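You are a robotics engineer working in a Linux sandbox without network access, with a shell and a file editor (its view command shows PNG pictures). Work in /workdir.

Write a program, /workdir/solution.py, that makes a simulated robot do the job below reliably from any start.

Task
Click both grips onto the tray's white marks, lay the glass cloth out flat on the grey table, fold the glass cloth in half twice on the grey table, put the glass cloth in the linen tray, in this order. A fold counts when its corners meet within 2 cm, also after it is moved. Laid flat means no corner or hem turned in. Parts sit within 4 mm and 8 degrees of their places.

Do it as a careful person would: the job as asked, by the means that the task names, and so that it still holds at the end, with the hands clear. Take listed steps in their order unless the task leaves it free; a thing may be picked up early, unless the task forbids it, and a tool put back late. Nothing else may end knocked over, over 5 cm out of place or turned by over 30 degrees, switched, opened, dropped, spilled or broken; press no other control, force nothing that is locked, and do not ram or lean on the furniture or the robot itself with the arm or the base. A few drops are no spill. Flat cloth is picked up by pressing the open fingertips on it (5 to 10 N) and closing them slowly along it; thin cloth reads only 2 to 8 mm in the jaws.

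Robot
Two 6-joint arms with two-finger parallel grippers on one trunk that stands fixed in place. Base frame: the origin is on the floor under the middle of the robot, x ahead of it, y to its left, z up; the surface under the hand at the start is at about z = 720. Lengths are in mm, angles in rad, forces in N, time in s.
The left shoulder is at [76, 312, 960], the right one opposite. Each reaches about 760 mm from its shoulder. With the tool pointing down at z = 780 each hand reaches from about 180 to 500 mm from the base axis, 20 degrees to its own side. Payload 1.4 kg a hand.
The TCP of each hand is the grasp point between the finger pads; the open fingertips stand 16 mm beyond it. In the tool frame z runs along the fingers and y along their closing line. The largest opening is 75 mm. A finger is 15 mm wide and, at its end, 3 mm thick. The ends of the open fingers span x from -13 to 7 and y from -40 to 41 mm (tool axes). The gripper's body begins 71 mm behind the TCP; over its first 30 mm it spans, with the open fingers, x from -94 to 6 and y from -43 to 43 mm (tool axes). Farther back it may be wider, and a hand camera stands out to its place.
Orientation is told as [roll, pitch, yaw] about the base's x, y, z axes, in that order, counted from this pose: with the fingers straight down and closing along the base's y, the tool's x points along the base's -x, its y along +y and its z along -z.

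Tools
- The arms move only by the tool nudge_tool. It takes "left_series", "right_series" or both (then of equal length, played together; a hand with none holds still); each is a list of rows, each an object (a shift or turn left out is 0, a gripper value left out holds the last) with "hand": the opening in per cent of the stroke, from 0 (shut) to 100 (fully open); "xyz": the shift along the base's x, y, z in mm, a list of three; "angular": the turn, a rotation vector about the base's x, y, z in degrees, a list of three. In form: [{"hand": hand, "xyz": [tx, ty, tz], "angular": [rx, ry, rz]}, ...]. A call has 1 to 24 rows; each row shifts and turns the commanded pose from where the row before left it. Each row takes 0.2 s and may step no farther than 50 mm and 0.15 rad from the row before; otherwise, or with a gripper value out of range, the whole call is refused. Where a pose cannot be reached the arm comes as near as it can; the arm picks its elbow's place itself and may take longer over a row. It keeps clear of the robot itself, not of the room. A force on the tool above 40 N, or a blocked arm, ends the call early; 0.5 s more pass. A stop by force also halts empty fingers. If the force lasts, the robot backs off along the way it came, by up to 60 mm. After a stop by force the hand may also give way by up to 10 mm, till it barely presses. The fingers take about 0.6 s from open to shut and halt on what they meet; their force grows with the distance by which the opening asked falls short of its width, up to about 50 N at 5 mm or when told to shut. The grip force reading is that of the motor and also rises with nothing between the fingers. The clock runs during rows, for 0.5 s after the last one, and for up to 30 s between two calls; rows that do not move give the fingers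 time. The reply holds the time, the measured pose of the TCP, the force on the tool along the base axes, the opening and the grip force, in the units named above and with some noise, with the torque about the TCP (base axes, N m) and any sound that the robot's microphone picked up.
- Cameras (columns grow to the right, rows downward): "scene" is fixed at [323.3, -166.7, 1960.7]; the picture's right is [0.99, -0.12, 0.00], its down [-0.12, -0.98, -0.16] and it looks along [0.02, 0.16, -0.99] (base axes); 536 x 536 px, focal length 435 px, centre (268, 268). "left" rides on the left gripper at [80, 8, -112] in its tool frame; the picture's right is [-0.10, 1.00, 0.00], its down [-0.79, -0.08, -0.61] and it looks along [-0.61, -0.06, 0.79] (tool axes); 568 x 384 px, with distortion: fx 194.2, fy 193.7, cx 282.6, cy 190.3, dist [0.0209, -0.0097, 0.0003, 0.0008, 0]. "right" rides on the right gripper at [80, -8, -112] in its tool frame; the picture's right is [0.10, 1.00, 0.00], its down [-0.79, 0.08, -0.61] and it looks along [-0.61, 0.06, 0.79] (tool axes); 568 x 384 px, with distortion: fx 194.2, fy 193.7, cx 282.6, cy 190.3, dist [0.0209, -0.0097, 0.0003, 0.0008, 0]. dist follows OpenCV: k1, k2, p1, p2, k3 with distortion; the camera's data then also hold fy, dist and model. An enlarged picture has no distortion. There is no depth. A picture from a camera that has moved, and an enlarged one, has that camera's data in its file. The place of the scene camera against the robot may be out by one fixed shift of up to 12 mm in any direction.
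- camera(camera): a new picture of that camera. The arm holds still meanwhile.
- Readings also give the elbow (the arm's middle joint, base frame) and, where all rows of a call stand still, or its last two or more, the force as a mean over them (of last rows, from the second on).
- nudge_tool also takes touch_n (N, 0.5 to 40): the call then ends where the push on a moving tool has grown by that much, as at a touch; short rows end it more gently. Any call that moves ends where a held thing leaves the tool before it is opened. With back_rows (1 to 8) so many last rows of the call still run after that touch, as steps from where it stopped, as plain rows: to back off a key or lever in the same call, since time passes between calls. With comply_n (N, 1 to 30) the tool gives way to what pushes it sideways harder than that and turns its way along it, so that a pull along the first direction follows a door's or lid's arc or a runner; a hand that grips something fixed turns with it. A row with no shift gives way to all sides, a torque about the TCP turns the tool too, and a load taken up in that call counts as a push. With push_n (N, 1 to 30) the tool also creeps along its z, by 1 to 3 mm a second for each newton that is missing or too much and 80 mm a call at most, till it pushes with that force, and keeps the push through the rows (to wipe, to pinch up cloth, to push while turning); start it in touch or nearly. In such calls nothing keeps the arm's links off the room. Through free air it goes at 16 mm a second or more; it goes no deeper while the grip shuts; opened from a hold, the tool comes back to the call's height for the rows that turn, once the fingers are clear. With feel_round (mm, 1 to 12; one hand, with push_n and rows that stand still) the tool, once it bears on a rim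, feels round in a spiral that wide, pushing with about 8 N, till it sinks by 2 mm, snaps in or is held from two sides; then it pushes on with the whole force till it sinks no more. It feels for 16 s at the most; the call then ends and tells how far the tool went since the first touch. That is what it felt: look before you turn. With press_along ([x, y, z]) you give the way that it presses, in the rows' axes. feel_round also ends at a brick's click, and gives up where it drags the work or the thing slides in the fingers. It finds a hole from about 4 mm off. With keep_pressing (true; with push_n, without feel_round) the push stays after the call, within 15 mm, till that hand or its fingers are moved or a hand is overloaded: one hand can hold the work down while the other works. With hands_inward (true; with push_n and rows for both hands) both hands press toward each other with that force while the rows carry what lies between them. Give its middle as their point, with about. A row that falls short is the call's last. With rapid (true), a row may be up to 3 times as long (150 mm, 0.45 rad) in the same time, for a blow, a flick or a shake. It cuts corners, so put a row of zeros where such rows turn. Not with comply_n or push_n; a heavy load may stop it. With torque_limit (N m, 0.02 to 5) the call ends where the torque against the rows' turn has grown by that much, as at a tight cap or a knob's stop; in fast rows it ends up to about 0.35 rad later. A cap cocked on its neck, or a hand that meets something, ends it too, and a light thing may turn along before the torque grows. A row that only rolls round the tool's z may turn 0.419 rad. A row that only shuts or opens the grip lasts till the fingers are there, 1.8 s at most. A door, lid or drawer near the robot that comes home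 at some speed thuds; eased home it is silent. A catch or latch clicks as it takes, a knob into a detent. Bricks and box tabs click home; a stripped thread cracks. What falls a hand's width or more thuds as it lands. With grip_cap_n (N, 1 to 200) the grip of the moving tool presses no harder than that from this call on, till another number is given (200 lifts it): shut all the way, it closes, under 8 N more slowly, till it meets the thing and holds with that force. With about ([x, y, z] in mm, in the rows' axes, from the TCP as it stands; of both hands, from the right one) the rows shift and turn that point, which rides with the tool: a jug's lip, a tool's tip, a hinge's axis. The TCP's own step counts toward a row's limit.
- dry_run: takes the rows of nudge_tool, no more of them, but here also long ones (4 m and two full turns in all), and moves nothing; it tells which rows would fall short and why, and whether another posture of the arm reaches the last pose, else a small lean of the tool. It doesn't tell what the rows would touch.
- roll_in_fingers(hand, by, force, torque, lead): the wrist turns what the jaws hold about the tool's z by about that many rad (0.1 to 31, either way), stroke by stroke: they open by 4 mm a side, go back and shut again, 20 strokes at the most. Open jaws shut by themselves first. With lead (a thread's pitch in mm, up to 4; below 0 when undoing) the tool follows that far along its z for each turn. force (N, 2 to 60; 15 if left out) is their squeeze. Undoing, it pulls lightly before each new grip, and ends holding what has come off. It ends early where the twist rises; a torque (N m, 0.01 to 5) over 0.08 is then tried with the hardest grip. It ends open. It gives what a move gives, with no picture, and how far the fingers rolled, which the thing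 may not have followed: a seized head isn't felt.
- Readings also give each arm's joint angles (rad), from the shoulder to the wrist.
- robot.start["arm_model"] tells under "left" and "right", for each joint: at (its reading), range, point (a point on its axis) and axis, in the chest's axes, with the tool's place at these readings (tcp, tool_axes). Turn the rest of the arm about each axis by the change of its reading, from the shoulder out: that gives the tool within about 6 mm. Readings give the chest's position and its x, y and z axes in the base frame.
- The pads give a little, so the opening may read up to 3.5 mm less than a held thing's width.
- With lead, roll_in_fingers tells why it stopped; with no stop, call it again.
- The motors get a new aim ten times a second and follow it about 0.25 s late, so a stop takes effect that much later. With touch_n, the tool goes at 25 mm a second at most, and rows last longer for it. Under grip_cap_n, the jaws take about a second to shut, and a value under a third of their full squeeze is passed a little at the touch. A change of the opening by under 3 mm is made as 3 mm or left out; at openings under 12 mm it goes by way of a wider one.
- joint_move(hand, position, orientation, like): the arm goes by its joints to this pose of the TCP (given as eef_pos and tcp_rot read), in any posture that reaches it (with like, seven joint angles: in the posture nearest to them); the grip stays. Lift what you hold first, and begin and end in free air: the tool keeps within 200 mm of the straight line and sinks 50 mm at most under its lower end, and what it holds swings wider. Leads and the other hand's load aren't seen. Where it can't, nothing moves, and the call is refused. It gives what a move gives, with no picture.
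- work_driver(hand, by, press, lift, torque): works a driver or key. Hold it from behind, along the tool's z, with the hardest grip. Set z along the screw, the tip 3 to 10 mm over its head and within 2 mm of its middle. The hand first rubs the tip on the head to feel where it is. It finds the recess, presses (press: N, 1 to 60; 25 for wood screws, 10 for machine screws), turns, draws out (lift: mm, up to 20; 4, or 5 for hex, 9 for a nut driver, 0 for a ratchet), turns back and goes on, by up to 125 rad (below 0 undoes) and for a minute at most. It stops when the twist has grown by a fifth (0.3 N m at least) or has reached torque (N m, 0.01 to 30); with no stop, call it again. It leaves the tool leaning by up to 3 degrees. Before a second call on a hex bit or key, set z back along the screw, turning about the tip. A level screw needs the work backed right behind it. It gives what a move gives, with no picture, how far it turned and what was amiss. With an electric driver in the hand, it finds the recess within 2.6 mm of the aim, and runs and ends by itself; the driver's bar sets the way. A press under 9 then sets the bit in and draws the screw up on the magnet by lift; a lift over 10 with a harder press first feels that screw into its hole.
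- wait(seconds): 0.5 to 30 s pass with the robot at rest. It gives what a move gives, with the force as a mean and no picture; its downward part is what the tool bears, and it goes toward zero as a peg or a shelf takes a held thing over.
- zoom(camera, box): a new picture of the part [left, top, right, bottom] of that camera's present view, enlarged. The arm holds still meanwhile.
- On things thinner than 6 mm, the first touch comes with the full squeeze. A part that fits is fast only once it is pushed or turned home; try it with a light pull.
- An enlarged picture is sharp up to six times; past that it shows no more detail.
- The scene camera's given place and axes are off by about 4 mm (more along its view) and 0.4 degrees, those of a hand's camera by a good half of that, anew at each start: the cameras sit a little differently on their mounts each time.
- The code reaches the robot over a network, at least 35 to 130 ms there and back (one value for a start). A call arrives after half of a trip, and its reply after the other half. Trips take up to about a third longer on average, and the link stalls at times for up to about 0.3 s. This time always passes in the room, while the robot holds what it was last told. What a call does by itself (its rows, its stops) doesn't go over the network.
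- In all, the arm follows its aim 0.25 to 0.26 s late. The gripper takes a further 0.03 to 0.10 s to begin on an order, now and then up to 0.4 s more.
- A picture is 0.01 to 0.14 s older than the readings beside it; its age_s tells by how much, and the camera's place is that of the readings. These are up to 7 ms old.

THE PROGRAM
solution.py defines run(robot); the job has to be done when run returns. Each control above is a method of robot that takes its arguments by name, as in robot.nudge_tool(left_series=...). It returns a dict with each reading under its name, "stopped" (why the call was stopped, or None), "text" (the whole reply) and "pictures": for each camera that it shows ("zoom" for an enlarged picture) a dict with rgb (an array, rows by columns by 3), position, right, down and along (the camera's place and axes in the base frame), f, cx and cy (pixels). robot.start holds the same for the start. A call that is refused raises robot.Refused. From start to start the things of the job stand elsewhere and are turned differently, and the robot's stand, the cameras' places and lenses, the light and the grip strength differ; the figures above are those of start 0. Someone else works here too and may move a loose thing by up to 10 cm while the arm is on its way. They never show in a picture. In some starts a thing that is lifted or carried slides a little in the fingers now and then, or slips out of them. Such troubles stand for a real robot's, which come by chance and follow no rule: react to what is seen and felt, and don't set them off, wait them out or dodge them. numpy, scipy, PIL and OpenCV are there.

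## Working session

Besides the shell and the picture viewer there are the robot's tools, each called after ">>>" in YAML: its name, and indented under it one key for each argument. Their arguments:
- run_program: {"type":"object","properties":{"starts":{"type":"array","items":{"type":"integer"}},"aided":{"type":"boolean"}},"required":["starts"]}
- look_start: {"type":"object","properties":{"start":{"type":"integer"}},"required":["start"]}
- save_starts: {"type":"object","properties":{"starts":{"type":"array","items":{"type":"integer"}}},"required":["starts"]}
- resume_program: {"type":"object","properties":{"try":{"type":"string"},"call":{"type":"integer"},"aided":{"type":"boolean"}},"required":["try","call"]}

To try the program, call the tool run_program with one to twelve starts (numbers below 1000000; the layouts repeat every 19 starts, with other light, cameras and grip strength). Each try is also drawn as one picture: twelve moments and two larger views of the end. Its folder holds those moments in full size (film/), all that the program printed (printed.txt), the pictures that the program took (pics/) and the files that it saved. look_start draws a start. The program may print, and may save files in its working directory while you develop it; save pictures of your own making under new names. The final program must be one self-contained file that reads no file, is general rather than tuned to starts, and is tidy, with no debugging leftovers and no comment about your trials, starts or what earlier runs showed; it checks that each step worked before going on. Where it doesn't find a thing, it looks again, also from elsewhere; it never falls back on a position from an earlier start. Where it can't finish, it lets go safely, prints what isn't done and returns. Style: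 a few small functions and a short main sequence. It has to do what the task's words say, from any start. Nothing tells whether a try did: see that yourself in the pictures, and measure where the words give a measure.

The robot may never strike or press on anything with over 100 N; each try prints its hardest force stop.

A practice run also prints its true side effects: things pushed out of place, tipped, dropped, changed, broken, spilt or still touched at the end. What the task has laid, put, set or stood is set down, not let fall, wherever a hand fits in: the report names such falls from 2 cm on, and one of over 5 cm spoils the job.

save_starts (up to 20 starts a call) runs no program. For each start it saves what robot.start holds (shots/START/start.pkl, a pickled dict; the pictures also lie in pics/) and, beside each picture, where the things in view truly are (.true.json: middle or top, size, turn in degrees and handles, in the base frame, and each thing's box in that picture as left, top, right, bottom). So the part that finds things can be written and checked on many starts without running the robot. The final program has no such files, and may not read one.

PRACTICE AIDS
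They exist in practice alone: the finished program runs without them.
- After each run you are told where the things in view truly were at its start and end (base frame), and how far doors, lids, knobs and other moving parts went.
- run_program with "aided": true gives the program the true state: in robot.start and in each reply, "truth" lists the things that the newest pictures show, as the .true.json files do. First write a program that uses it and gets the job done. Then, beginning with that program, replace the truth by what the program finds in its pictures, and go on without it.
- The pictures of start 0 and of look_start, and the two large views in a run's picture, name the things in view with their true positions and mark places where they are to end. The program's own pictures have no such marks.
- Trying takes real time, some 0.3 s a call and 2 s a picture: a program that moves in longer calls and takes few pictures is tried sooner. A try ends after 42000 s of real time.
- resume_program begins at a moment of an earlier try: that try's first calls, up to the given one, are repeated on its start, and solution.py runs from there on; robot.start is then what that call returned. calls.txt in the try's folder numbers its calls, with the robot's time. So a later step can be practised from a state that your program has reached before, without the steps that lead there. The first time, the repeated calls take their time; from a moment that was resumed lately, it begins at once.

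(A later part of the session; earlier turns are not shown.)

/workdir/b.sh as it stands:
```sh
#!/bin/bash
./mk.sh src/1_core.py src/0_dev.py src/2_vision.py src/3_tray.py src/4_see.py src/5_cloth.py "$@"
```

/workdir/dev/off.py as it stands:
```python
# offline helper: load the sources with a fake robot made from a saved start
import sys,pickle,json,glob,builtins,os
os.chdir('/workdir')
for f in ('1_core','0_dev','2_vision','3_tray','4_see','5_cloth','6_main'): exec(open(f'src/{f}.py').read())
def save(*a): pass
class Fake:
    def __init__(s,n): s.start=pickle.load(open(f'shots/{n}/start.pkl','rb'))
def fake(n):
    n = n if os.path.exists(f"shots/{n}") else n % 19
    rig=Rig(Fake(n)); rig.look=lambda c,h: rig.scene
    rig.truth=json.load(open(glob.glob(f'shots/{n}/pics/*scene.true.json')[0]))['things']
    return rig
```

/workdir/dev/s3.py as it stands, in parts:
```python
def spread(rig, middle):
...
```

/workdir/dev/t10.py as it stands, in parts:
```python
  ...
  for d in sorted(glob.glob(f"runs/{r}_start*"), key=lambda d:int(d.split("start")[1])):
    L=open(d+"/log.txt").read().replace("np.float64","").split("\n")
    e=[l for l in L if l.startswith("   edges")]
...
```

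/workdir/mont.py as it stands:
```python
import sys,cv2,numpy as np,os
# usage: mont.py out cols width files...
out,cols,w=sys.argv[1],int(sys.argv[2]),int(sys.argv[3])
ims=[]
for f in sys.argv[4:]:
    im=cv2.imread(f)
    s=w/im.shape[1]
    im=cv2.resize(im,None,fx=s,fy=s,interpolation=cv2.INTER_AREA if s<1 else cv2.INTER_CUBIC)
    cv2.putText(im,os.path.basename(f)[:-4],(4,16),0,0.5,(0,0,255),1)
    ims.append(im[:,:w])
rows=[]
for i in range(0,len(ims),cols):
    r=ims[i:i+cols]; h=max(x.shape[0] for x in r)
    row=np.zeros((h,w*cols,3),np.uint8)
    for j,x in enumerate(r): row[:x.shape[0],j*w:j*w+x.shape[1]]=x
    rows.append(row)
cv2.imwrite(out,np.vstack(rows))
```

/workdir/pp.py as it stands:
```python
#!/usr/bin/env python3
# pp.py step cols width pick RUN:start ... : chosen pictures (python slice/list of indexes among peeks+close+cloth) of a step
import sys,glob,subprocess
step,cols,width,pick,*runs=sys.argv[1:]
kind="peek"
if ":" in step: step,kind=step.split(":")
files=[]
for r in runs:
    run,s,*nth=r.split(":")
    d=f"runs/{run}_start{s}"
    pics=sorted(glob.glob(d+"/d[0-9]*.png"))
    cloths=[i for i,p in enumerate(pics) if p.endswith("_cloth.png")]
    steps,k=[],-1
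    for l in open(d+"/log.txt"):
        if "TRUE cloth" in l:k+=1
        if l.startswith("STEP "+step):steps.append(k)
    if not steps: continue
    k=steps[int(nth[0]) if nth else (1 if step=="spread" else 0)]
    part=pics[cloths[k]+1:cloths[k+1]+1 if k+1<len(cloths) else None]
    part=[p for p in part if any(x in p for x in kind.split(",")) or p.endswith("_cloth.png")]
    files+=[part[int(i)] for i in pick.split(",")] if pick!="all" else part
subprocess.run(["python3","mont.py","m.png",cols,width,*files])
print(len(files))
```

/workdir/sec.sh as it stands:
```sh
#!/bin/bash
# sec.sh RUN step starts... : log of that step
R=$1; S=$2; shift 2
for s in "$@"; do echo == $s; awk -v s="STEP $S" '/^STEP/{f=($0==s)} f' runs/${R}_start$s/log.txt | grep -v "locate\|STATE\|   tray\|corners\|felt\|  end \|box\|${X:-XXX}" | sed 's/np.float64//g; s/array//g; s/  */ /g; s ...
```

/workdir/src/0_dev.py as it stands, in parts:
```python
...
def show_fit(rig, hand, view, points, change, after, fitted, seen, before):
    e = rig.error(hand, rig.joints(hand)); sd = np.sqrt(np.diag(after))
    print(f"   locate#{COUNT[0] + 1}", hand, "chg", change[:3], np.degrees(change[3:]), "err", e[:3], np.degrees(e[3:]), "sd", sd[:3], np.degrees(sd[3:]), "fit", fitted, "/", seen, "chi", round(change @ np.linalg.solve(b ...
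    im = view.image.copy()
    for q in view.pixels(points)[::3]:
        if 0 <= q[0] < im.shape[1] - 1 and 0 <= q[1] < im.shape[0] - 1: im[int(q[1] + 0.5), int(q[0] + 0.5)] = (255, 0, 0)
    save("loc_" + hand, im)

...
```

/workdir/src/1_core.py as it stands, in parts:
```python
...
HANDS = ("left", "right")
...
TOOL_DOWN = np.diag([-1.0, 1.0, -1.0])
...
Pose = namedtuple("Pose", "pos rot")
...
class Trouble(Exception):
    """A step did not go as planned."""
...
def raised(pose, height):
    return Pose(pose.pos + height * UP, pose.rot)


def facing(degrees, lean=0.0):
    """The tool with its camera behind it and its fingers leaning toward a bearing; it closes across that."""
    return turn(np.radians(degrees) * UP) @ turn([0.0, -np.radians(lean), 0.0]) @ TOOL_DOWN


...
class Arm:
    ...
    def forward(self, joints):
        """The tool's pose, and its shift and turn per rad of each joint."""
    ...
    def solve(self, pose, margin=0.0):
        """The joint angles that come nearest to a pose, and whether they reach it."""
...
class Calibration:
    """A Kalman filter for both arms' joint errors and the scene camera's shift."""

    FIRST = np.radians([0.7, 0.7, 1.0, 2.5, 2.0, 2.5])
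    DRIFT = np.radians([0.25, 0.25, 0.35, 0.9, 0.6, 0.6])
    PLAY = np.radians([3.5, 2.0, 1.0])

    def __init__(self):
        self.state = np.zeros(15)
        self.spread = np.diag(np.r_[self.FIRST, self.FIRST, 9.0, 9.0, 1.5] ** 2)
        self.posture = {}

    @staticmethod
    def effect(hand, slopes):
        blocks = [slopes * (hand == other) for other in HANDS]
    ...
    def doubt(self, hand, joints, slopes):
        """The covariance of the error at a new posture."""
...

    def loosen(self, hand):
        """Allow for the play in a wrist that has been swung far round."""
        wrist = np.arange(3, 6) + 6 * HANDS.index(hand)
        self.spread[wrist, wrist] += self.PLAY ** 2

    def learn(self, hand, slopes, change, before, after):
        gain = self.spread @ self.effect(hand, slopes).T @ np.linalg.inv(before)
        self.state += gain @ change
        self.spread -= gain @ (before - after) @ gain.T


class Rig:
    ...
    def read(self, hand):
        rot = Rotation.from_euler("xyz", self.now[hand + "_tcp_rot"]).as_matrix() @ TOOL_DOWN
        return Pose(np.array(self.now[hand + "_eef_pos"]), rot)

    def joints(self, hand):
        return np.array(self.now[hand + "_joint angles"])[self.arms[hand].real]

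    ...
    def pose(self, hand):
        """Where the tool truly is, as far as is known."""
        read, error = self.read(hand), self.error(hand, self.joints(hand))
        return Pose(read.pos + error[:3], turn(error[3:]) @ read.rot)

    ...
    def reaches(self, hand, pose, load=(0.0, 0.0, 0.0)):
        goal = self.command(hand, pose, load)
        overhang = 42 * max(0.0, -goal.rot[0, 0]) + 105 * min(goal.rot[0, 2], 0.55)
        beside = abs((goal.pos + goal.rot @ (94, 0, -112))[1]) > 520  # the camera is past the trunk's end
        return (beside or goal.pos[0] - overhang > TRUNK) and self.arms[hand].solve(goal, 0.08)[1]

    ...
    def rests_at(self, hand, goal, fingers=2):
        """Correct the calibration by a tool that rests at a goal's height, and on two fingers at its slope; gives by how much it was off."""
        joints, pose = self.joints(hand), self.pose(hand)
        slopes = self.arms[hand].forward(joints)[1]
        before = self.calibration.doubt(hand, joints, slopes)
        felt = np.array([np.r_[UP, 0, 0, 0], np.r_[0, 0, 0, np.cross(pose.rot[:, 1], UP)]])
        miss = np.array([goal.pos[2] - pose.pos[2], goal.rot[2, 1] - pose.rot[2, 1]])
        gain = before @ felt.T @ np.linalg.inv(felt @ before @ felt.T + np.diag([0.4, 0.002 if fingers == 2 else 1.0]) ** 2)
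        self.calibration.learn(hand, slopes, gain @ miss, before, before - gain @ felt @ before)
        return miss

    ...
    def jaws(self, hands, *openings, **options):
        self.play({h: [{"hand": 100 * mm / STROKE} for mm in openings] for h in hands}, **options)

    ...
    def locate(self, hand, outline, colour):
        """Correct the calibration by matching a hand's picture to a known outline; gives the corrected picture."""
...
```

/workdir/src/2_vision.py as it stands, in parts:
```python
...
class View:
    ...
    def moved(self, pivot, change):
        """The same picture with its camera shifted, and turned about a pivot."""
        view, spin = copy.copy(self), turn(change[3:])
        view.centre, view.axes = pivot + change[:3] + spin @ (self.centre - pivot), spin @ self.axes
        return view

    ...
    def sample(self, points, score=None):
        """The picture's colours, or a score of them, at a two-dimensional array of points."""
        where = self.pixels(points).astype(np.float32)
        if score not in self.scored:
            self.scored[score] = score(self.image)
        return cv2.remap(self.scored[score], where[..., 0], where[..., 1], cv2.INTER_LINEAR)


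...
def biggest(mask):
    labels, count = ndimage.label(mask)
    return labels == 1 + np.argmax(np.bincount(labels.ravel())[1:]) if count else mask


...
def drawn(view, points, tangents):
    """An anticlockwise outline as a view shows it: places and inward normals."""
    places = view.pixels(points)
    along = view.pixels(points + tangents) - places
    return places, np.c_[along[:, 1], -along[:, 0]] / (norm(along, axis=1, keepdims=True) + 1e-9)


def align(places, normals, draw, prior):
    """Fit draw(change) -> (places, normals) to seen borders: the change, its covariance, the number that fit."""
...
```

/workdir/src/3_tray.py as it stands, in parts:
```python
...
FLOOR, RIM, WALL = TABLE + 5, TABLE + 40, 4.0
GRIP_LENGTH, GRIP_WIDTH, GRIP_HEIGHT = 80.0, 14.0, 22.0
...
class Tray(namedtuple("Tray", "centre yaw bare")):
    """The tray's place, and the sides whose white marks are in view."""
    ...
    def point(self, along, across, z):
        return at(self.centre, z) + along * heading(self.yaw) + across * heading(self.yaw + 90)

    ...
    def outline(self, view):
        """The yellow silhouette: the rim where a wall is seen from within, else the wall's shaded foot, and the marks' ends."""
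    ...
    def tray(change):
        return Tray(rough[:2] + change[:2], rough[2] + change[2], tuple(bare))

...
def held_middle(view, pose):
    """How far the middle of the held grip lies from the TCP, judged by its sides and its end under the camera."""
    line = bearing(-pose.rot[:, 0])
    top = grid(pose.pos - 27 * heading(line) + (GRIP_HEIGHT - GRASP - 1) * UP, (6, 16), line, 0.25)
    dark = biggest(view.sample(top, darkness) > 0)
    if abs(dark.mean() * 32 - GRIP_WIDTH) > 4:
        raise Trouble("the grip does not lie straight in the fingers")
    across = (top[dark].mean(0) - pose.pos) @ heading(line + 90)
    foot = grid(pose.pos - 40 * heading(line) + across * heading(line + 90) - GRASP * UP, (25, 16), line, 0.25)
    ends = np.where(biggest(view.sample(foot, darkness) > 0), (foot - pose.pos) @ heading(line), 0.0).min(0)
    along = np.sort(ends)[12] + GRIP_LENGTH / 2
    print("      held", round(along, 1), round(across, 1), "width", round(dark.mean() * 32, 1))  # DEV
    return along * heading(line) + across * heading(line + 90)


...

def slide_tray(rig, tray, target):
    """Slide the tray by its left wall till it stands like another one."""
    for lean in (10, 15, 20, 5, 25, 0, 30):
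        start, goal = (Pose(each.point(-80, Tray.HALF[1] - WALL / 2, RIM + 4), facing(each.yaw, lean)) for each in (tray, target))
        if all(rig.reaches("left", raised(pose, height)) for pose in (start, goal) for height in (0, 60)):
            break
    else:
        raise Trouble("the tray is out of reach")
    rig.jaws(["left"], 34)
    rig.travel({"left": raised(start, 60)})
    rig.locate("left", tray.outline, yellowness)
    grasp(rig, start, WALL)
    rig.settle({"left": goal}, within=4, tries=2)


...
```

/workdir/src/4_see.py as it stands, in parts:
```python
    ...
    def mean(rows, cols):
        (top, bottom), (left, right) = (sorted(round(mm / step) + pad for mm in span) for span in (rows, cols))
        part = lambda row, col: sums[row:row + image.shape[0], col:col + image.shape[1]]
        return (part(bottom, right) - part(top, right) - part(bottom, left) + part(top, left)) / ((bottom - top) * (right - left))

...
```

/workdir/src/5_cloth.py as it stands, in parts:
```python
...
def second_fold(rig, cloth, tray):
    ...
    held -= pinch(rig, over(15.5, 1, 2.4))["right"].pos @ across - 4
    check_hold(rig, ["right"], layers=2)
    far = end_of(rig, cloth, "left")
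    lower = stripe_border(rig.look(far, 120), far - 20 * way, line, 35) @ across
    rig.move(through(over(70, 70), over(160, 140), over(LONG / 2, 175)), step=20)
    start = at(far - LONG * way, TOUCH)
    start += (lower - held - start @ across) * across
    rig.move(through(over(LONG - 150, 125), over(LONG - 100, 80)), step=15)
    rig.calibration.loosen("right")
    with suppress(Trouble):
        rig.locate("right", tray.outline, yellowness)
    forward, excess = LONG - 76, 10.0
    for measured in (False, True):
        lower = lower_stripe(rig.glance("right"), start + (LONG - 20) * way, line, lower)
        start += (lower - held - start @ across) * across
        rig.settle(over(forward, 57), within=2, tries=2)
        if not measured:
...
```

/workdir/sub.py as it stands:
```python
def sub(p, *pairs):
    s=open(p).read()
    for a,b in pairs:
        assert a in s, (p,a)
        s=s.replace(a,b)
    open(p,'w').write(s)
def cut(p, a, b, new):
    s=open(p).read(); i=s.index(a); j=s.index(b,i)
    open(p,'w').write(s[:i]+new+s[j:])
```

```bash
cd /workdir && sed 's/np.float64//g; s/array//g; s/  */ /g' runs/178_start511/log.txt | cut -c1-170 | awk '/edges/{f=1} !f' | head -120; python3 mont.py m.png 2 800 runs/178_start500/d009_loc_left.png runs/178_start500/d004_loc_left.png
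```

```text
 tray [403.8 375.2] -0.96 []
 tray [403.8 375.2] -0.95 []
 locate#1 left chg [5.5 9.7 3.6] [ 0.6 -2.3 2.6] err [0. 0. 0.] [0. 0. 0.] sd [3.7 1.7 4.2] [1. 0.6 0.9] fit 260 / 627 chi 2.5
 tray [412.4 374.5] -0.48 []
 locate#2 left chg [ 4.3 -0.8 0.2] [ 0.2 0.4 -0.9] err [5.7 9.4 3.1] [ 0.6 -2.3 2.6] sd [0.7 1.4 3.8] [0.9 0.3 0.2] fit 319 / 820 chi 1.4
 tray [431.5 378.8] 1.81 []
 grip [380.6 398. 736. ] 13.6 77.4 91.7 0.14 1.01
 grip [482.4 361.2 736. ] 14.8 77.6 91.6 0.07 1.01
 locate#3 left chg [6.3 1.4 4. ] [ 1. -1.7 0.3] err [12. 8.1 2.9] [ 0.8 -2.1 1.7] sd [1.1 1.5 1. ] [0.6 0.3 0.6] fit 124 / 848 chi 3.6
 locate#4 left chg [-1.7 0.7 -1.4] [-0.3 0.5 0.4] err [19.5 10. 5.8] [ 1.8 -3.7 2. ] sd [1.1 1.1 0.9] [0.6 0.3 0.6] fit 96 / 815 chi 2.1
 grip [385.2 394.8 736. ] 13.7 80.2 89.9 0.14 1.02
 locate#5 left chg [-1.7 -0.3 0.3] [ 0.1 -0.3 -0.5] err [18.6 10.7 3.3] [ 1.6 -3.2 2.5] sd [1. 1.9 1.2] [0.7 0.3 0.6] fit 107 / 718 chi 3.0
 mark -3.1 0.67 1.06
 held -1.3 2.6 width 14.0
 locate#6 left chg [-1.2 5.4 0.2] [ 1.7 -0.1 1.1] err [16.4 11.5 2.9] [ 1.9 -3.4 2. ] sd [0.8 1.6 1.4] [0.5 0.3 0.4] fit 144 / 511 chi 8.0
 in 0 2 [ 0.6 0.6 11.3]
 in 0 9 [-0.3 0.6 10.2]
 in 1.4 2 [ 1.3 0.7 10.1]
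 in 1.4 9 [ 0.4 1.6 10.1]
 in -1.4 2 [ 0.9 0.5 10. ]
 in -1.4 9 [-0.2 1.8 9.9]
 in 2.8 2 [ 0.6 1. 10.8]
 in 2.8 9 [ 0.1 1. 10. ]
 in -2.8 2 [-0.2 -0.1 9.7]
 in -2.8 9 [-0.4 2.2 -0.5]
 press -0.5 9 [ 0.1 2.1 -0.6] 9.3
 press -0.5 16 [-0. 1.8 -2.4] 18.3
 press -0.5 22 [-1. 2. -2.5] 27.3
 press -0.5 27 [-4.5 -0.5 -4.9] 28.9
 in 0 2 [1.4 1.1 9.9]
 in 0 9 [1. 1.5 9.7]
 in 1.4 2 [ 0.6 1.2 10. ]
 in 1.4 9 [0.1 1.4 9.8]
 in -1.4 2 [-0.4 0.3 9.9]
 in -1.4 9 [-0.6 -0.2 9.7]
 in 2.8 2 [0.2 1.7 9.9]
 in 2.8 9 [0.1 1.4 9.8]
 in -2.8 2 [0.2 0.5 7.1]
 press -3 9 [-0.3 1.8 -2. ] 8.3
 press -3 16 [-0.6 1.8 -2.6] 20.9
 press -3 22 [-1. 1.3 -2.5] 27.1
 press -3 27 [-5.2 -0.8 -4.9] 30.2
 in 0 2 [-1.2 -0.2 9.9]
 in 0 9 [-1.5 0.2 9.7]
 in 1.4 2 [0.2 0.2 9.9]
 in 1.4 9 [-0.3 0.5 9.6]
 in -1.4 2 [-0. 0. 9.8]
 in -1.4 9 [-0.5 0.5 9.5]
 in 2.8 2 [-0.8 2. 9.4]
 in 2.8 9 [-0.9 0.9 9.7]
 in -2.8 2 [ 1.2 1.6 10.2]
 in -2.8 9 [0.9 1.6 8.9]
Looking again: the grip would not go over the rim.
 tray [430.8 378.5] 2.04 []
 grip [422.6 380. 736. ] 14.9 77.9 93.4 0.07 1.01
 grip [481.6 360.7 736. ] 14.4 78.0 92.1 0.07 1.01
 locate#7 left chg [-0.2 -1.4 -1.1] [-0.5 -0.1 0.6] err [15.2 12.3 6.5] [ 3. -4. 3.1] sd [0.9 1.5 0.6] [0.4 0.2 0.4] fit 230 / 806 chi 1.2
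 locate#8 left chg [-0.9 -0.5 -0.1] [-0.4 0.1 0.1] err [16. 11.3 5.4] [ 2.5 -4.2 3.7] sd [0.9 1.3 0.5] [0.4 0.2 0.4] fit 201 / 832 chi 0.5
 grip [425.1 380.1 736. ] 14.0 82.5 92.6 0.14 1.02
 grip [484.7 359.2 736. ] 16.2 81.5 89.8 0.14 1.01
 locate#9 left chg [-0.6 1.7 0.3] [ 0.1 -0.2 0.5] err [14.9 13. 3.2] [ 2.5 -3.8 3.8] sd [0.6 0.8 1.2] [0.5 0.3 0.3] fit 252 / 738 chi 2.0
 mark 0.6 0.54 1.1
 held -1.7 3.0 width 14.0
 locate#10 left chg [-0.7 0.3 -0.6] [ 0.1 -0.1 -0. ] err [13.6 15.8 2.5] [ 2.9 -3.9 4.2] sd [0.5 1.1 1.3] [0.5 0.3 0.3] fit 244 / 520 chi 0.8
 in 0 2 [0.5 1.5 5. ]
 press -0.5 9 [-0.2 4.1 -3. ] 5.4
 press -0.5 16 [-0.4 4.1 -3.5] 15.2
 press -0.5 22 [-0.7 3.8 -3.6] 22.7
 press -0.5 27 [-2. 2.1 -4.8] 27.9
 in 0 2 [-0.4 1.7 6.3]
 press -3 9 [-0.4 5.2 -3.3] 8.4
 press -3 16 [-0.3 4.1 -3.4] 12.7
 press -3 22 [-0.6 4.2 -3.6] 24.7
 press -3 27 [-2.5 2.9 -5.4] 28.3
 in 0 2 [0.6 1.7 5.5]
 press 2 9 [-0.2 2.7 -2.3] 9.6
 note: 198.1 ['heard: snap']
 press 2 16 [-0.5 2.8 -3.2] 16.6
 tray [429.8 378.5] 2.07 []
 locate#11 left chg [-2.9 -5.3 -0.4] [-1.5 0.4 0.3] err [ 8.2 14.4 6.6] [ 2.7 -3.7 4.3] sd [0.4 0.6 1.4] [0.3 0.2 0.2] fit 407 / 631 chi 3.3
 tray [391.7 383.6] 3.44 []
 grip [224. 376.3 736. ] 17.5 80.8 94.0 0.07 1.01
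 grip [442.8 367.6 736. ] 14.6 77.6 93.3 0.07 1.01
 locate#12 left chg [ 2.1 3.7 -3.7] [ 0.1 -0.6 0.5] err [9.8 8.4 6.8] [ 0.8 -3.9 4.7] sd [0.6 0.8 0.5] [0.2 0.2 0.2] fit 284 / 649 chi 4.1
 locate#13 left chg [0.6 1. 0.5] [ 0.2 -0.1 0. ] err [12.3 11.9 3.1] [ 0.9 -4.5 5.2] sd [0.7 0.6 0.5] [0.3 0.2 0.2] fit 233 / 602 chi 0.7
 grip [443.4 367.5 736. ] 13.9 79.3 93.8 0.14 1.02
 locate#14 left chg [-0.6 -0.9 -1.5] [-0.2 0.1 -0.3] err [13.3 13.6 4.5] [ 1.1 -4.6 5.2] sd [0.7 0.9 1.2] [0.5 0.3 0.4] fit 275 / 660 chi 1.1
 mark 0.4 0.5 1.05
 held -2.0 2.1 width 15.0
 locate#15 left chg [ 3.5 -0.2 -0.6] [ 0. -0.7 0.1] err [13.2 13. 3.5] [ 0.9 -4.5 4.9] sd [0.6 2.1 2.3] [0.6 0.4 0.5] fit 249 / 544 chi 1.2
 in 0 2 [-0.4 0.4 2.7]
 note: 241.7 ['heard: snap']
 press -0.5 9 [-0.4 0.8 0.2] 10.4
 tray [391.8 383.4] 3.38 []
 tray [391.8 383.4] 3.38 []
```

View /workdir/m.png

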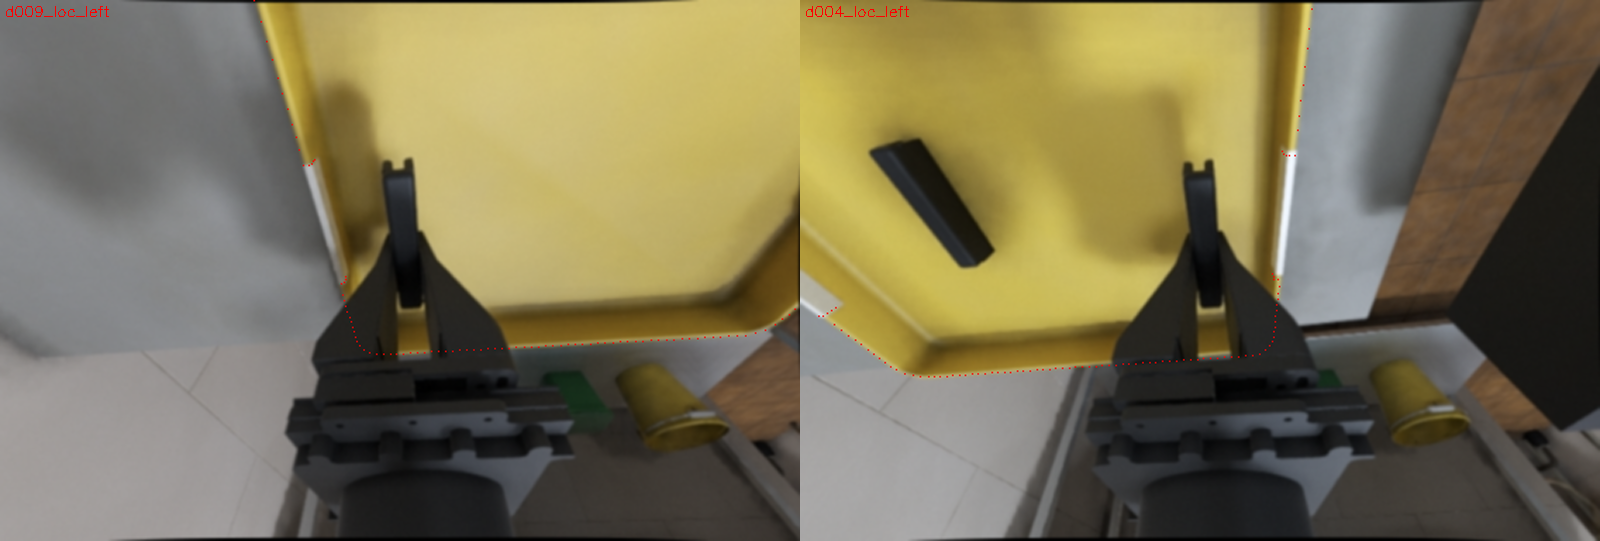

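```bash
cd /workdir && python3 mont.py m.png 3 600 runs/178_start511/d00[1-9]_loc_left.png
```

```text
(no output)
```

View /workdir/m.png

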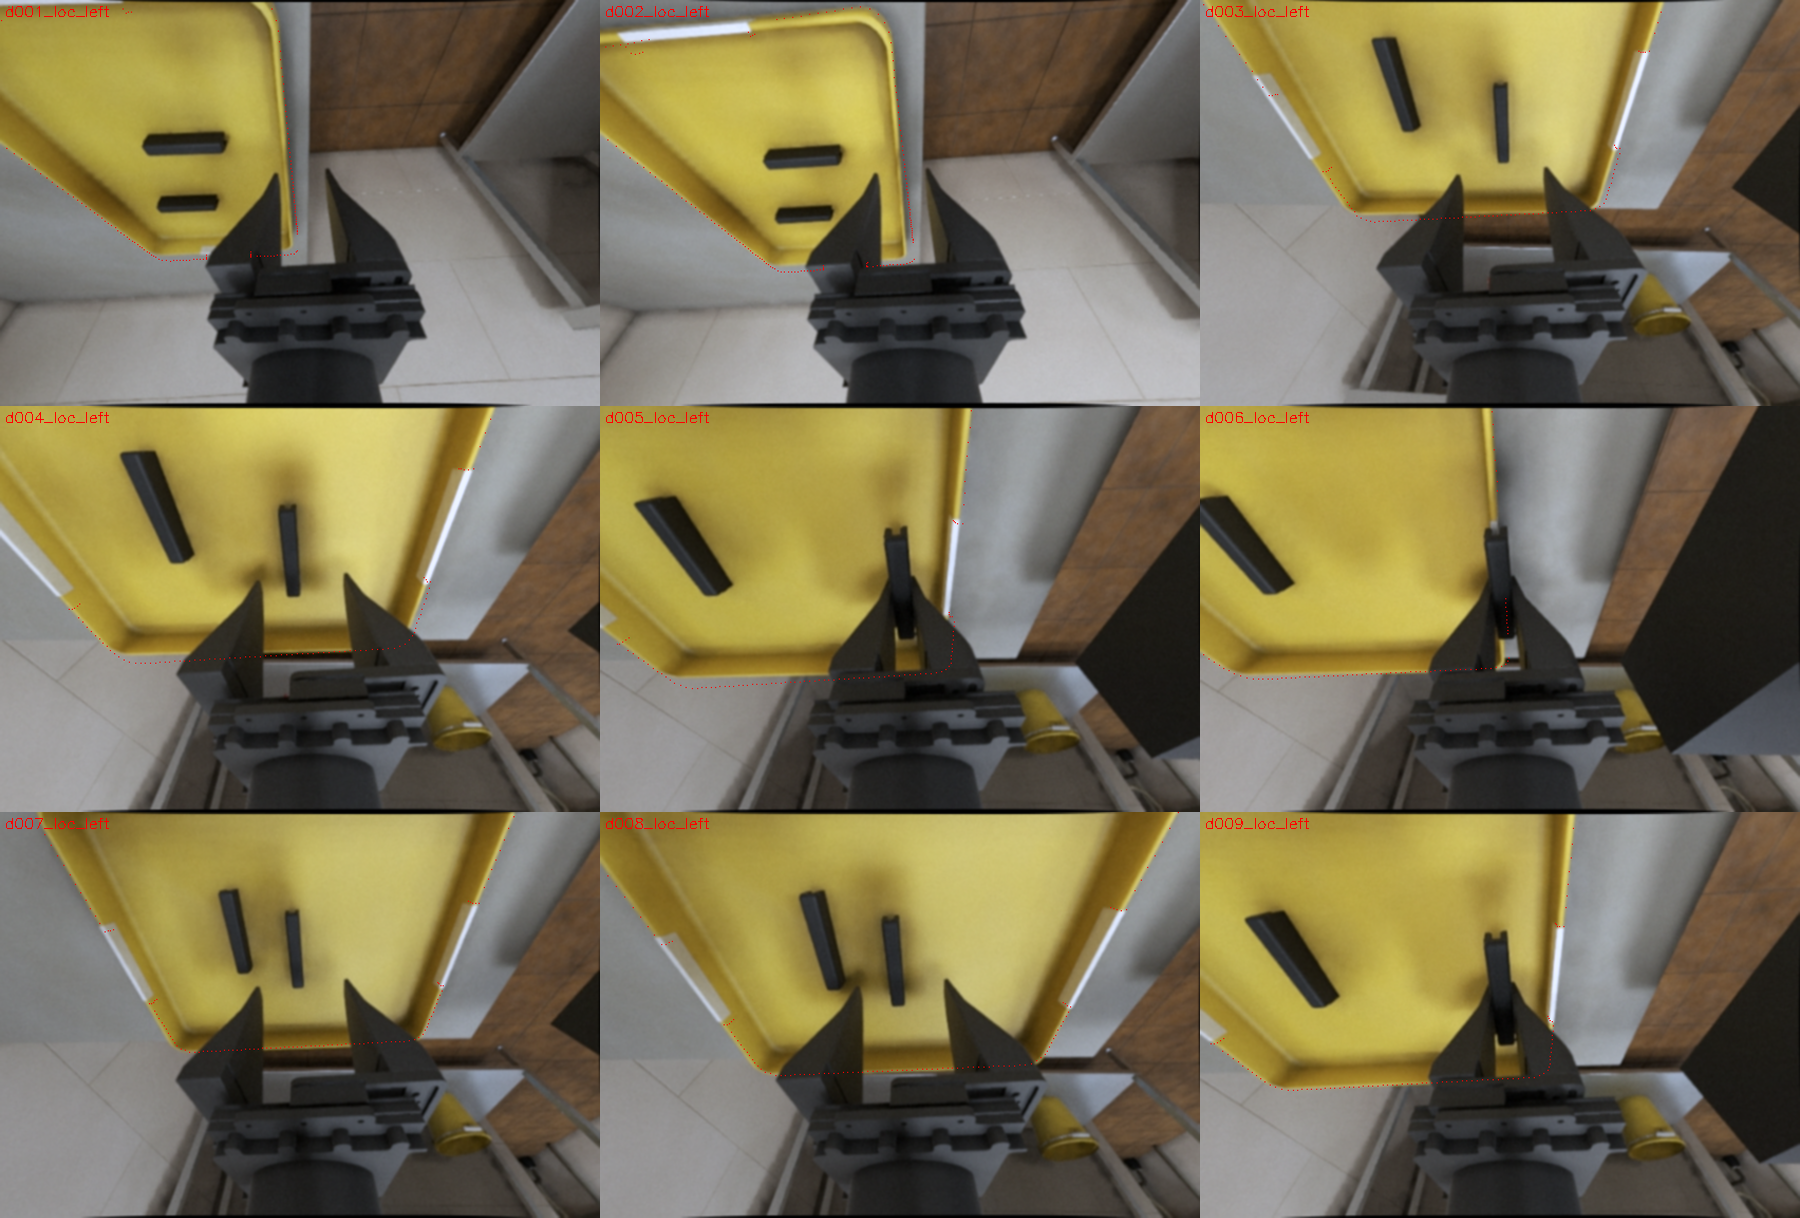

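```bash
cd /workdir && cat > /tmp/e.py <<'E'
import sys; sys.path.insert(0,'/workdir')
from sub import *
cut('src/1_core.py','    def loosen(self','    def learn(self','''    def loosened(self, hand, play):
        """A copy that allows for more play in a hand's joints."""
        other, own = copy.deepcopy(self), np.arange(6) + 6 * HANDS.index(hand)
        other.spread[own, own] += play ** 2
        return other

''')
sub('src/1_core.py',('''    PLAY = np.radians([3.5, 2.0, 1.0])
''','''    SWUNG = np.radians([0.0, 0.0, 0.0, 3.5, 2.0, 1.0])  # the play in a wrist that has been swung far round
'''))
cut('src/1_core.py','        slopes = self.arms[hand].forward(joints)[1]\n        before = self.calibration.doubt(hand, joints, slopes)\n        points, tangents','\n\nPARKED','''        slopes, (points, tangents) = self.arms[hand].forward(joints)[1], outline(view)

        def match(play):
            calibration = self.calibration.loosened(hand, play)
            before = calibration.doubt(hand, joints, slopes)
            change, after, fitted = align(places[clear], normals[clear], lambda change: drawn(view.moved(pose.pos, change), points, tangents), before)
            calibration.learn(hand, slopes, change, before, after)
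            calibration.dev = (change, after, fitted, clear.sum(), before)  # DEV
            return fitted * (change @ np.linalg.solve(before, change) < 45), change, calibration

        strict, loose = match(0.0), match(2 * Calibration.FIRST)
        fitted, change, calibration = loose if loose[0] > 1.15 * strict[0] else strict
        show_fit(self, hand, view.moved(pose.pos, change), points, *calibration.dev)  # DEV
        if calibration is loose[2]: print("   LOOSE", strict[0], loose[0])  # DEV
        if fitted < 60:
            raise Trouble("the hand camera does not see things where they were")
        self.calibration = calibration
        return view.moved(pose.pos, change)
''')
sub('src/5_cloth.py',('rig.calibration.loosen("right")','rig.calibration = rig.calibration.loosened("right", Calibration.SWUNG)'))
sub('src/3_tray.py',('''    dark = biggest(view.sample(top, darkness) > 0)
''','''    least = next((least for least in (0.0, 0.07, 0.14) if biggest(view.sample(top, darkness) > least).mean() * 32 < GRIP_WIDTH + 1), 0.2)  # leaves out shadows
    dark = biggest(view.sample(top, darkness) > least)
'''),('biggest(view.sample(foot, darkness) > 0)','biggest(view.sample(foot, darkness) > least)'),
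('"width", round(dark.mean() * 32, 1))','"width", round(dark.mean() * 32, 1), least)'))
cut('src/3_tray.py','def slide_tray','    rig.jaws(["left"], 34)','''def slide_tray(rig, tray, target):
    """Slide the tray by its left wall till it stands like another one, or as much of the way as the reach allows."""
    for share, along, lean in product((1.0, 0.6, 0.3), (-80, -50, -110, 0, 60), (10, 15, 20, 5, 25, 0, 30)):
        stop = Tray(tray.centre + share * (target.centre - tray.centre), tray.yaw + share * (target.yaw - tray.yaw), ())
        start, goal = (Pose(each.point(along, Tray.HALF[1] - WALL / 2, RIM + 4), facing(each.yaw, lean)) for each in (tray, stop))
        if all(rig.reaches("left", raised(pose, height)) for pose in (start, goal) for height in (0, 60)):
            break
    else:
        raise Trouble("the tray is out of reach")
''')
E
python3 /tmp/e.py; cat > dev/u3.py <<'E'
exec(open('/workdir/dev/off.py').read())
from PIL import Image
print=builtins.print
def load(p):
    j=json.load(open(p[:-4]+'.json')); j['rgb']=np.array(Image.open(p).convert('RGB')); return j
def setpic(rig,p,hand='left'):
    j=load(p); s=1 if hand=='left' else -1
    A=np.array([j['right'],j['down'],j['along']]).T
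    p0=rig.robot.start['pictures'][hand]; A0=np.array([p0['right'],p0['down'],p0['along']]).T
    now=rig.now; rig.now=rig.robot.start; r0=rig.read(hand); rig.now=dict(now)
    rot=A@A0.T@r0.rot; pos=np.array(j['position'])-rot@r0.rot.T@(np.array(p0['position'])-r0.pos)
    u,_,vt=np.linalg.svd(rot); rot=u@vt
    rig.now[hand+'_eef_pos']=pos; rig.now[hand+'_tcp_rot']=Rotation.from_matrix(rot@TOOL_DOWN).as_euler('xyz')
    q=np.zeros(7); q[rig.arms[hand].real]=rig.arms[hand].solve(Pose(pos,rot))[0]; rig.now[hand+'_joint angles']=q
    rig.robot.camera=lambda camera: {'pictures':{hand:j}}
if __name__=='__main__':
    P=sorted(glob.glob('runs/178_start511/pics/*left.png'))[1:]
    rig=fake(300)
    T=[Tray(np.array(c),y,(-1,1)) for c,y in (((403.8,375.2),-.95),((412.4,374.5),-.48),((431.5,378.8),1.81))]
    for p,t,w in zip(P,[T[0],T[1],T[2],T[2],T[2],T[2]._replace(bare=(1,))],(34,34,60,60,13,13)):
        setpic(rig,p); rig.now['left_grip_width']=w; t0=time.process_time(); v=rig.locate('left',t.outline,yellowness); print(time.process_time()-t0)
    P=sorted(glob.glob('runs/178_start500/pics/*left.png'))[1:]
    rig=fake(300); t=Tray(np.array([410.6,368.4]),-.51,(1,))
    for p,w in zip(P[7:10],(60,60,13)):
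        setpic(rig,p); rig.now['left_grip_width']=w; v=rig.locate('left',t.outline,yellowness)
    print(held_middle(v,rig.pose('left')))
E
python3 dev/u3.py
```

```text
   locate#1 left chg [5.8 9.6 3.5] [ 0.6 -2.3  2.5] err [0. 0. 0.] [0. 0. 0.] sd [3.7 1.7 4.2] [1.  0.6 0.9] fit 258 / 622 chi 2.4
0.066320304
   locate#1 left chg [ 4.1 -0.7  0.1] [ 0.2  0.4 -0.9] err [6.1 9.2 3.1] [ 0.6 -2.3  2.6] sd [0.7 1.4 3.7] [0.9 0.3 0.2] fit 316 / 810 chi 1.3
0.06281619500000002
   locate#1 left chg [4.  8.2 3.7] [ 0.5 -1.2  3.1] err [12.1  8.   2.9] [ 0.8 -2.   1.7] sd [2.1 0.8 1.1] [0.3 0.6 0.2] fit 279 / 841 chi 1.0
   LOOSE 121 279
0.06398350500000005
   locate#1 left chg [-1.7 -0.5  0.2] [-0.1 -0.3  0. ] err [17.2 16.6  5.6] [ 1.4 -3.2  4.8] sd [1.5 0.7 1. ] [0.3 0.5 0.2] fit 199 / 791 chi 0.8
0.0636207350000001
   locate#1 left chg [-3.8  0.9 -1.1] [ 0.3 -0.9 -0.3] err [16.4 14.6  4.1] [ 1.3 -3.5  4.8] sd [0.6 0.7 1.3] [0.4 0.3 0.2] fit 269 / 708 chi 6.6
0.05909739800000002
   locate#1 left chg [ 0.   1.5 -0.7] [ 0.4 -0.3  0. ] err [12.1 15.2  1.7] [ 2.  -4.3  4.5] sd [0.5 1.  1.4] [0.4 0.2 0.2] fit 250 / 506 chi 2.0
0.053339939
   locate#1 left chg [ 6.  -8.1  2.4] [-1.3 -0.5  1.3] err [0. 0. 0.] [0. 0. 0.] sd [2.6 0.6 1.4] [0.2 0.7 0.2] fit 333 / 819 chi 1.2
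   locate#1 left chg [ 1.  -0.1  0. ] [0.  0.3 0. ] err [ 6.2 -8.1  2.3] [-1.3 -0.5  1.3] sd [1.7 0.6 1. ] [0.3 0.5 0.2] fit 252 / 730 chi 0.4
   locate#1 left chg [ 0.8  1.1 -0.3] [0.1 0.1 0. ] err [ 7.1 -8.3  2.6] [-1.3 -0.3  1.4] sd [0.9 1.  1.8] [0.5 0.4 0.3] fit 281 / 728 chi 0.4
      held -0.5 3.8 width 14.2 0.07
[-3.8 -0.5  0. ]
```

```bash
cd /workdir && W=230 X=peek ./sec.sh 178 fold2 506 504; W=200 ./sec.sh 178 slide 506 504 | grep -v peek;  W=100 ./sec.sh 178 stow 506 | grep "shut\|lean"; ./pp.py stow 4 450 all 178:506 178:505
```

```text
== 506
STEP fold2
 note: 362.2 ['stopped in row 4 (right hand): the held thing left the tool
 shut [([1.7, 0.9, 1.6])]
Looking again: the fingers do not hold the cloth.
STEP fold2
 shut [([ 1.8, -0.5, 2.6])]
 lower -2.3
 at -76 excess 15.5
 lower 0.2
 at -54 excess -0.5
 lower 2.2
 top stripe [-19.5 -18.5 -18. -16.8 -16.5 -16.8] hand -7.2
 askew -8.2
 lower 1.7
 top stripe [-18.5 -18. -17.8 -17.2 -16. -15. ] hand 0.2
 askew -6.9
 lower 1.3
 top stripe [-15.8 -14.8 -14.2 -13. -11.2 -9.5] hand 5.8
 askew 1.1
 rolled 28.0
== 504
STEP fold2
 shut [([2.5, 0.6, 2.6])]
 lower 3.0
 holding right [423.8 106.9 793.5] 0 5
 at -76 excess 14.5
 lower 2.0
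 holding right [425.9 128.3 793.5] 7 5
 at -55 excess -1.5
 holding right [426. 145.3 751.5] 7 5
 lower 3.4
 top stripe [-4. -4.8 -5.5 -6. -6.8 -7.2] hand -7.2
 askew -5.6
 holding right [425.8 98.3 828.5] 0 5
 holding right [430.3 98.2 828.5] 0 5
 holding right [430.4 128.2 793.5] 7 5
 holding right [430.4 145.2 751.5] 7 10
 lower 2.7
 top stripe [-3.2 -3.8 -4. -4.3 -4.2 -4.5] hand -2.5
 askew -0.7
 holding right [430.5 151.2 768.5] 7 10
 holding right [430.5 151.2 806.5] 7 10
 rolled 84.5
== 506
STEP slide
 miss [1.8 8.3 0. ]
 seen [ 1.8 15. 0. ]
 miss [ 2.3 -2.8 0. ]
 seen [2.3 4. 0. ]
 miss [ 1.7 -4.6 0. ]
 seen [1.7 3. 0. ]
 miss [ 1.5 -8. 0. ]
 seen [ 1.5 -1. 0. ]
 rolled 6.0
== 504
STEP slide
 miss [4.9 8.2 0. ]
 seen [ 4.9 14. 0. ]
 miss [ 3.1 -1.9 0. ]
 seen [3.1 4. 0. ]
 miss [ 2. -4.4 0. ]
 seen [2. 1. 0.]
 rolled 5.0
 lean 10
 peek shut 4.0 [[342, 444, 741]] c0 [0 0 0] 0-3 [0 0 0] 1-2 [0 0 0] 0-1 [0 0 0] 3-2 [0 0 0]
0Traceback (most recent call last):
  File "/workdir/mont.py", line 17, in <module>
    cv2.imwrite(out,np.vstack(rows))
                    ~~~~~~~~~^^^^^^
    return _nx.concatenate(arrs, 0, dtype=dtype, casting=casting)
           ~~~~~~~~~~~~~~~^^^^^^^^^^^^^^^^^^^^^^^^^^^^^^^^^^^^^^^
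ValueError: need at least one array to concatenate
```

View /workdir/m.png

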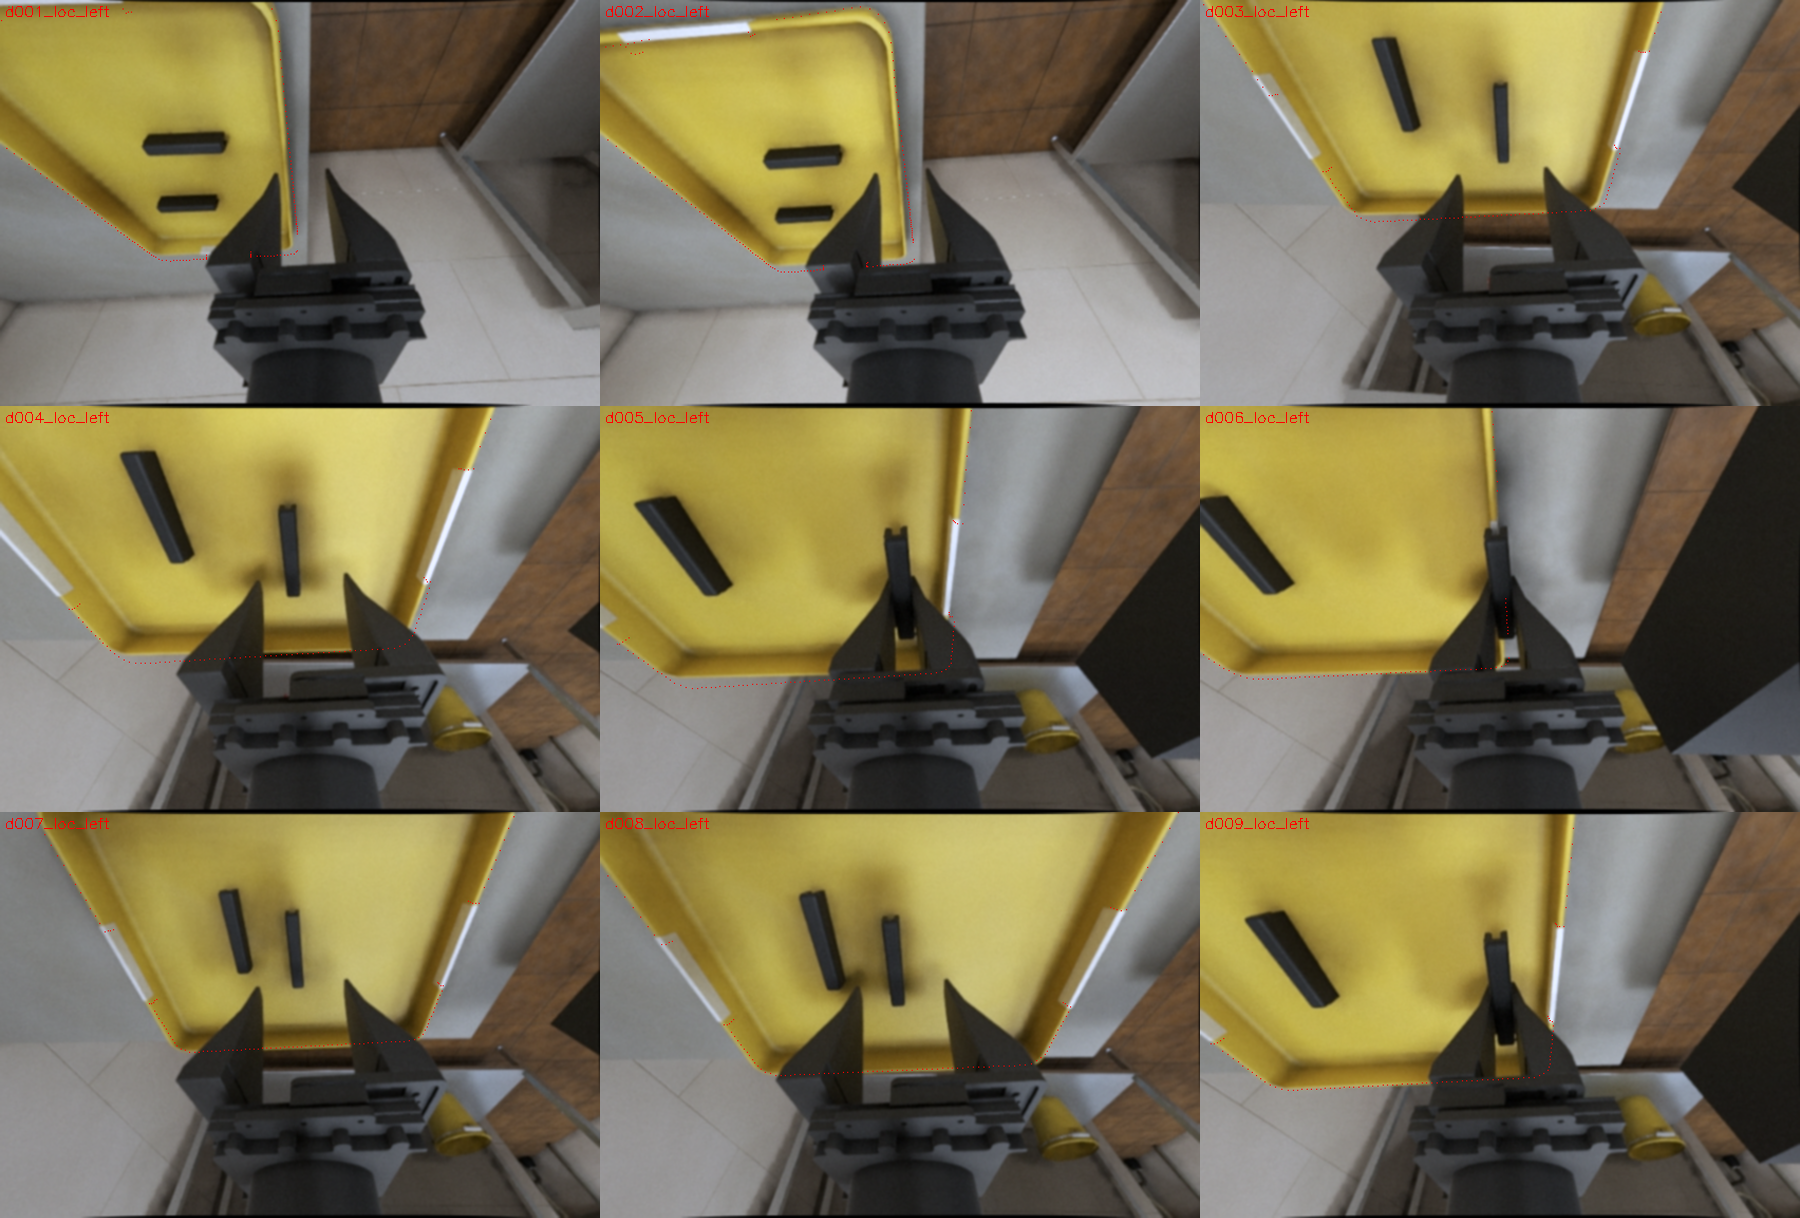

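```bash
cd /workdir && ls runs/178_start506/d*.png | tail -50 | xargs -n1 basename | tr '\n' ' '; python3 mont.py m.png 4 450 $(ls runs/178_start506/d*cloth.png | tail -8)
```

```text
d038_cloth.png d039_loc_left.png d040_loc_right.png d041_loc_left.png d042_loc_right.png d043_peek.png d044_peek.png d045_peek.png d046_peek.png d047_peek.png d048_peek.png d049_peek.png d050_peek.png d051_peek.png d052_peek.png d053_cloth.png d054_loc_right.png d055_loc_right.png d056_peek.png d057_peek.png d058_peek.png d059_cloth.png d060_loc_right.png d061_loc_right.png d062_peek.png d063_peek.png d064_peek.png d065_loc_right.png d066_peek.png d067_peek.png d068_peek.png d069_cloth.png d070_loc_left.png d071_loc_left.png d072_peek.png d073_peek.png d074_cloth.png d075_loc_left.png d076_loc_left.png d077_peek.png d078_cloth.png d079_loc_left.png d080_peek.png d081_peek.png d082_peek.png d083_peek.png d084_peek.png d085_cloth.png d086_loc_left.png d087_cloth.png 
```

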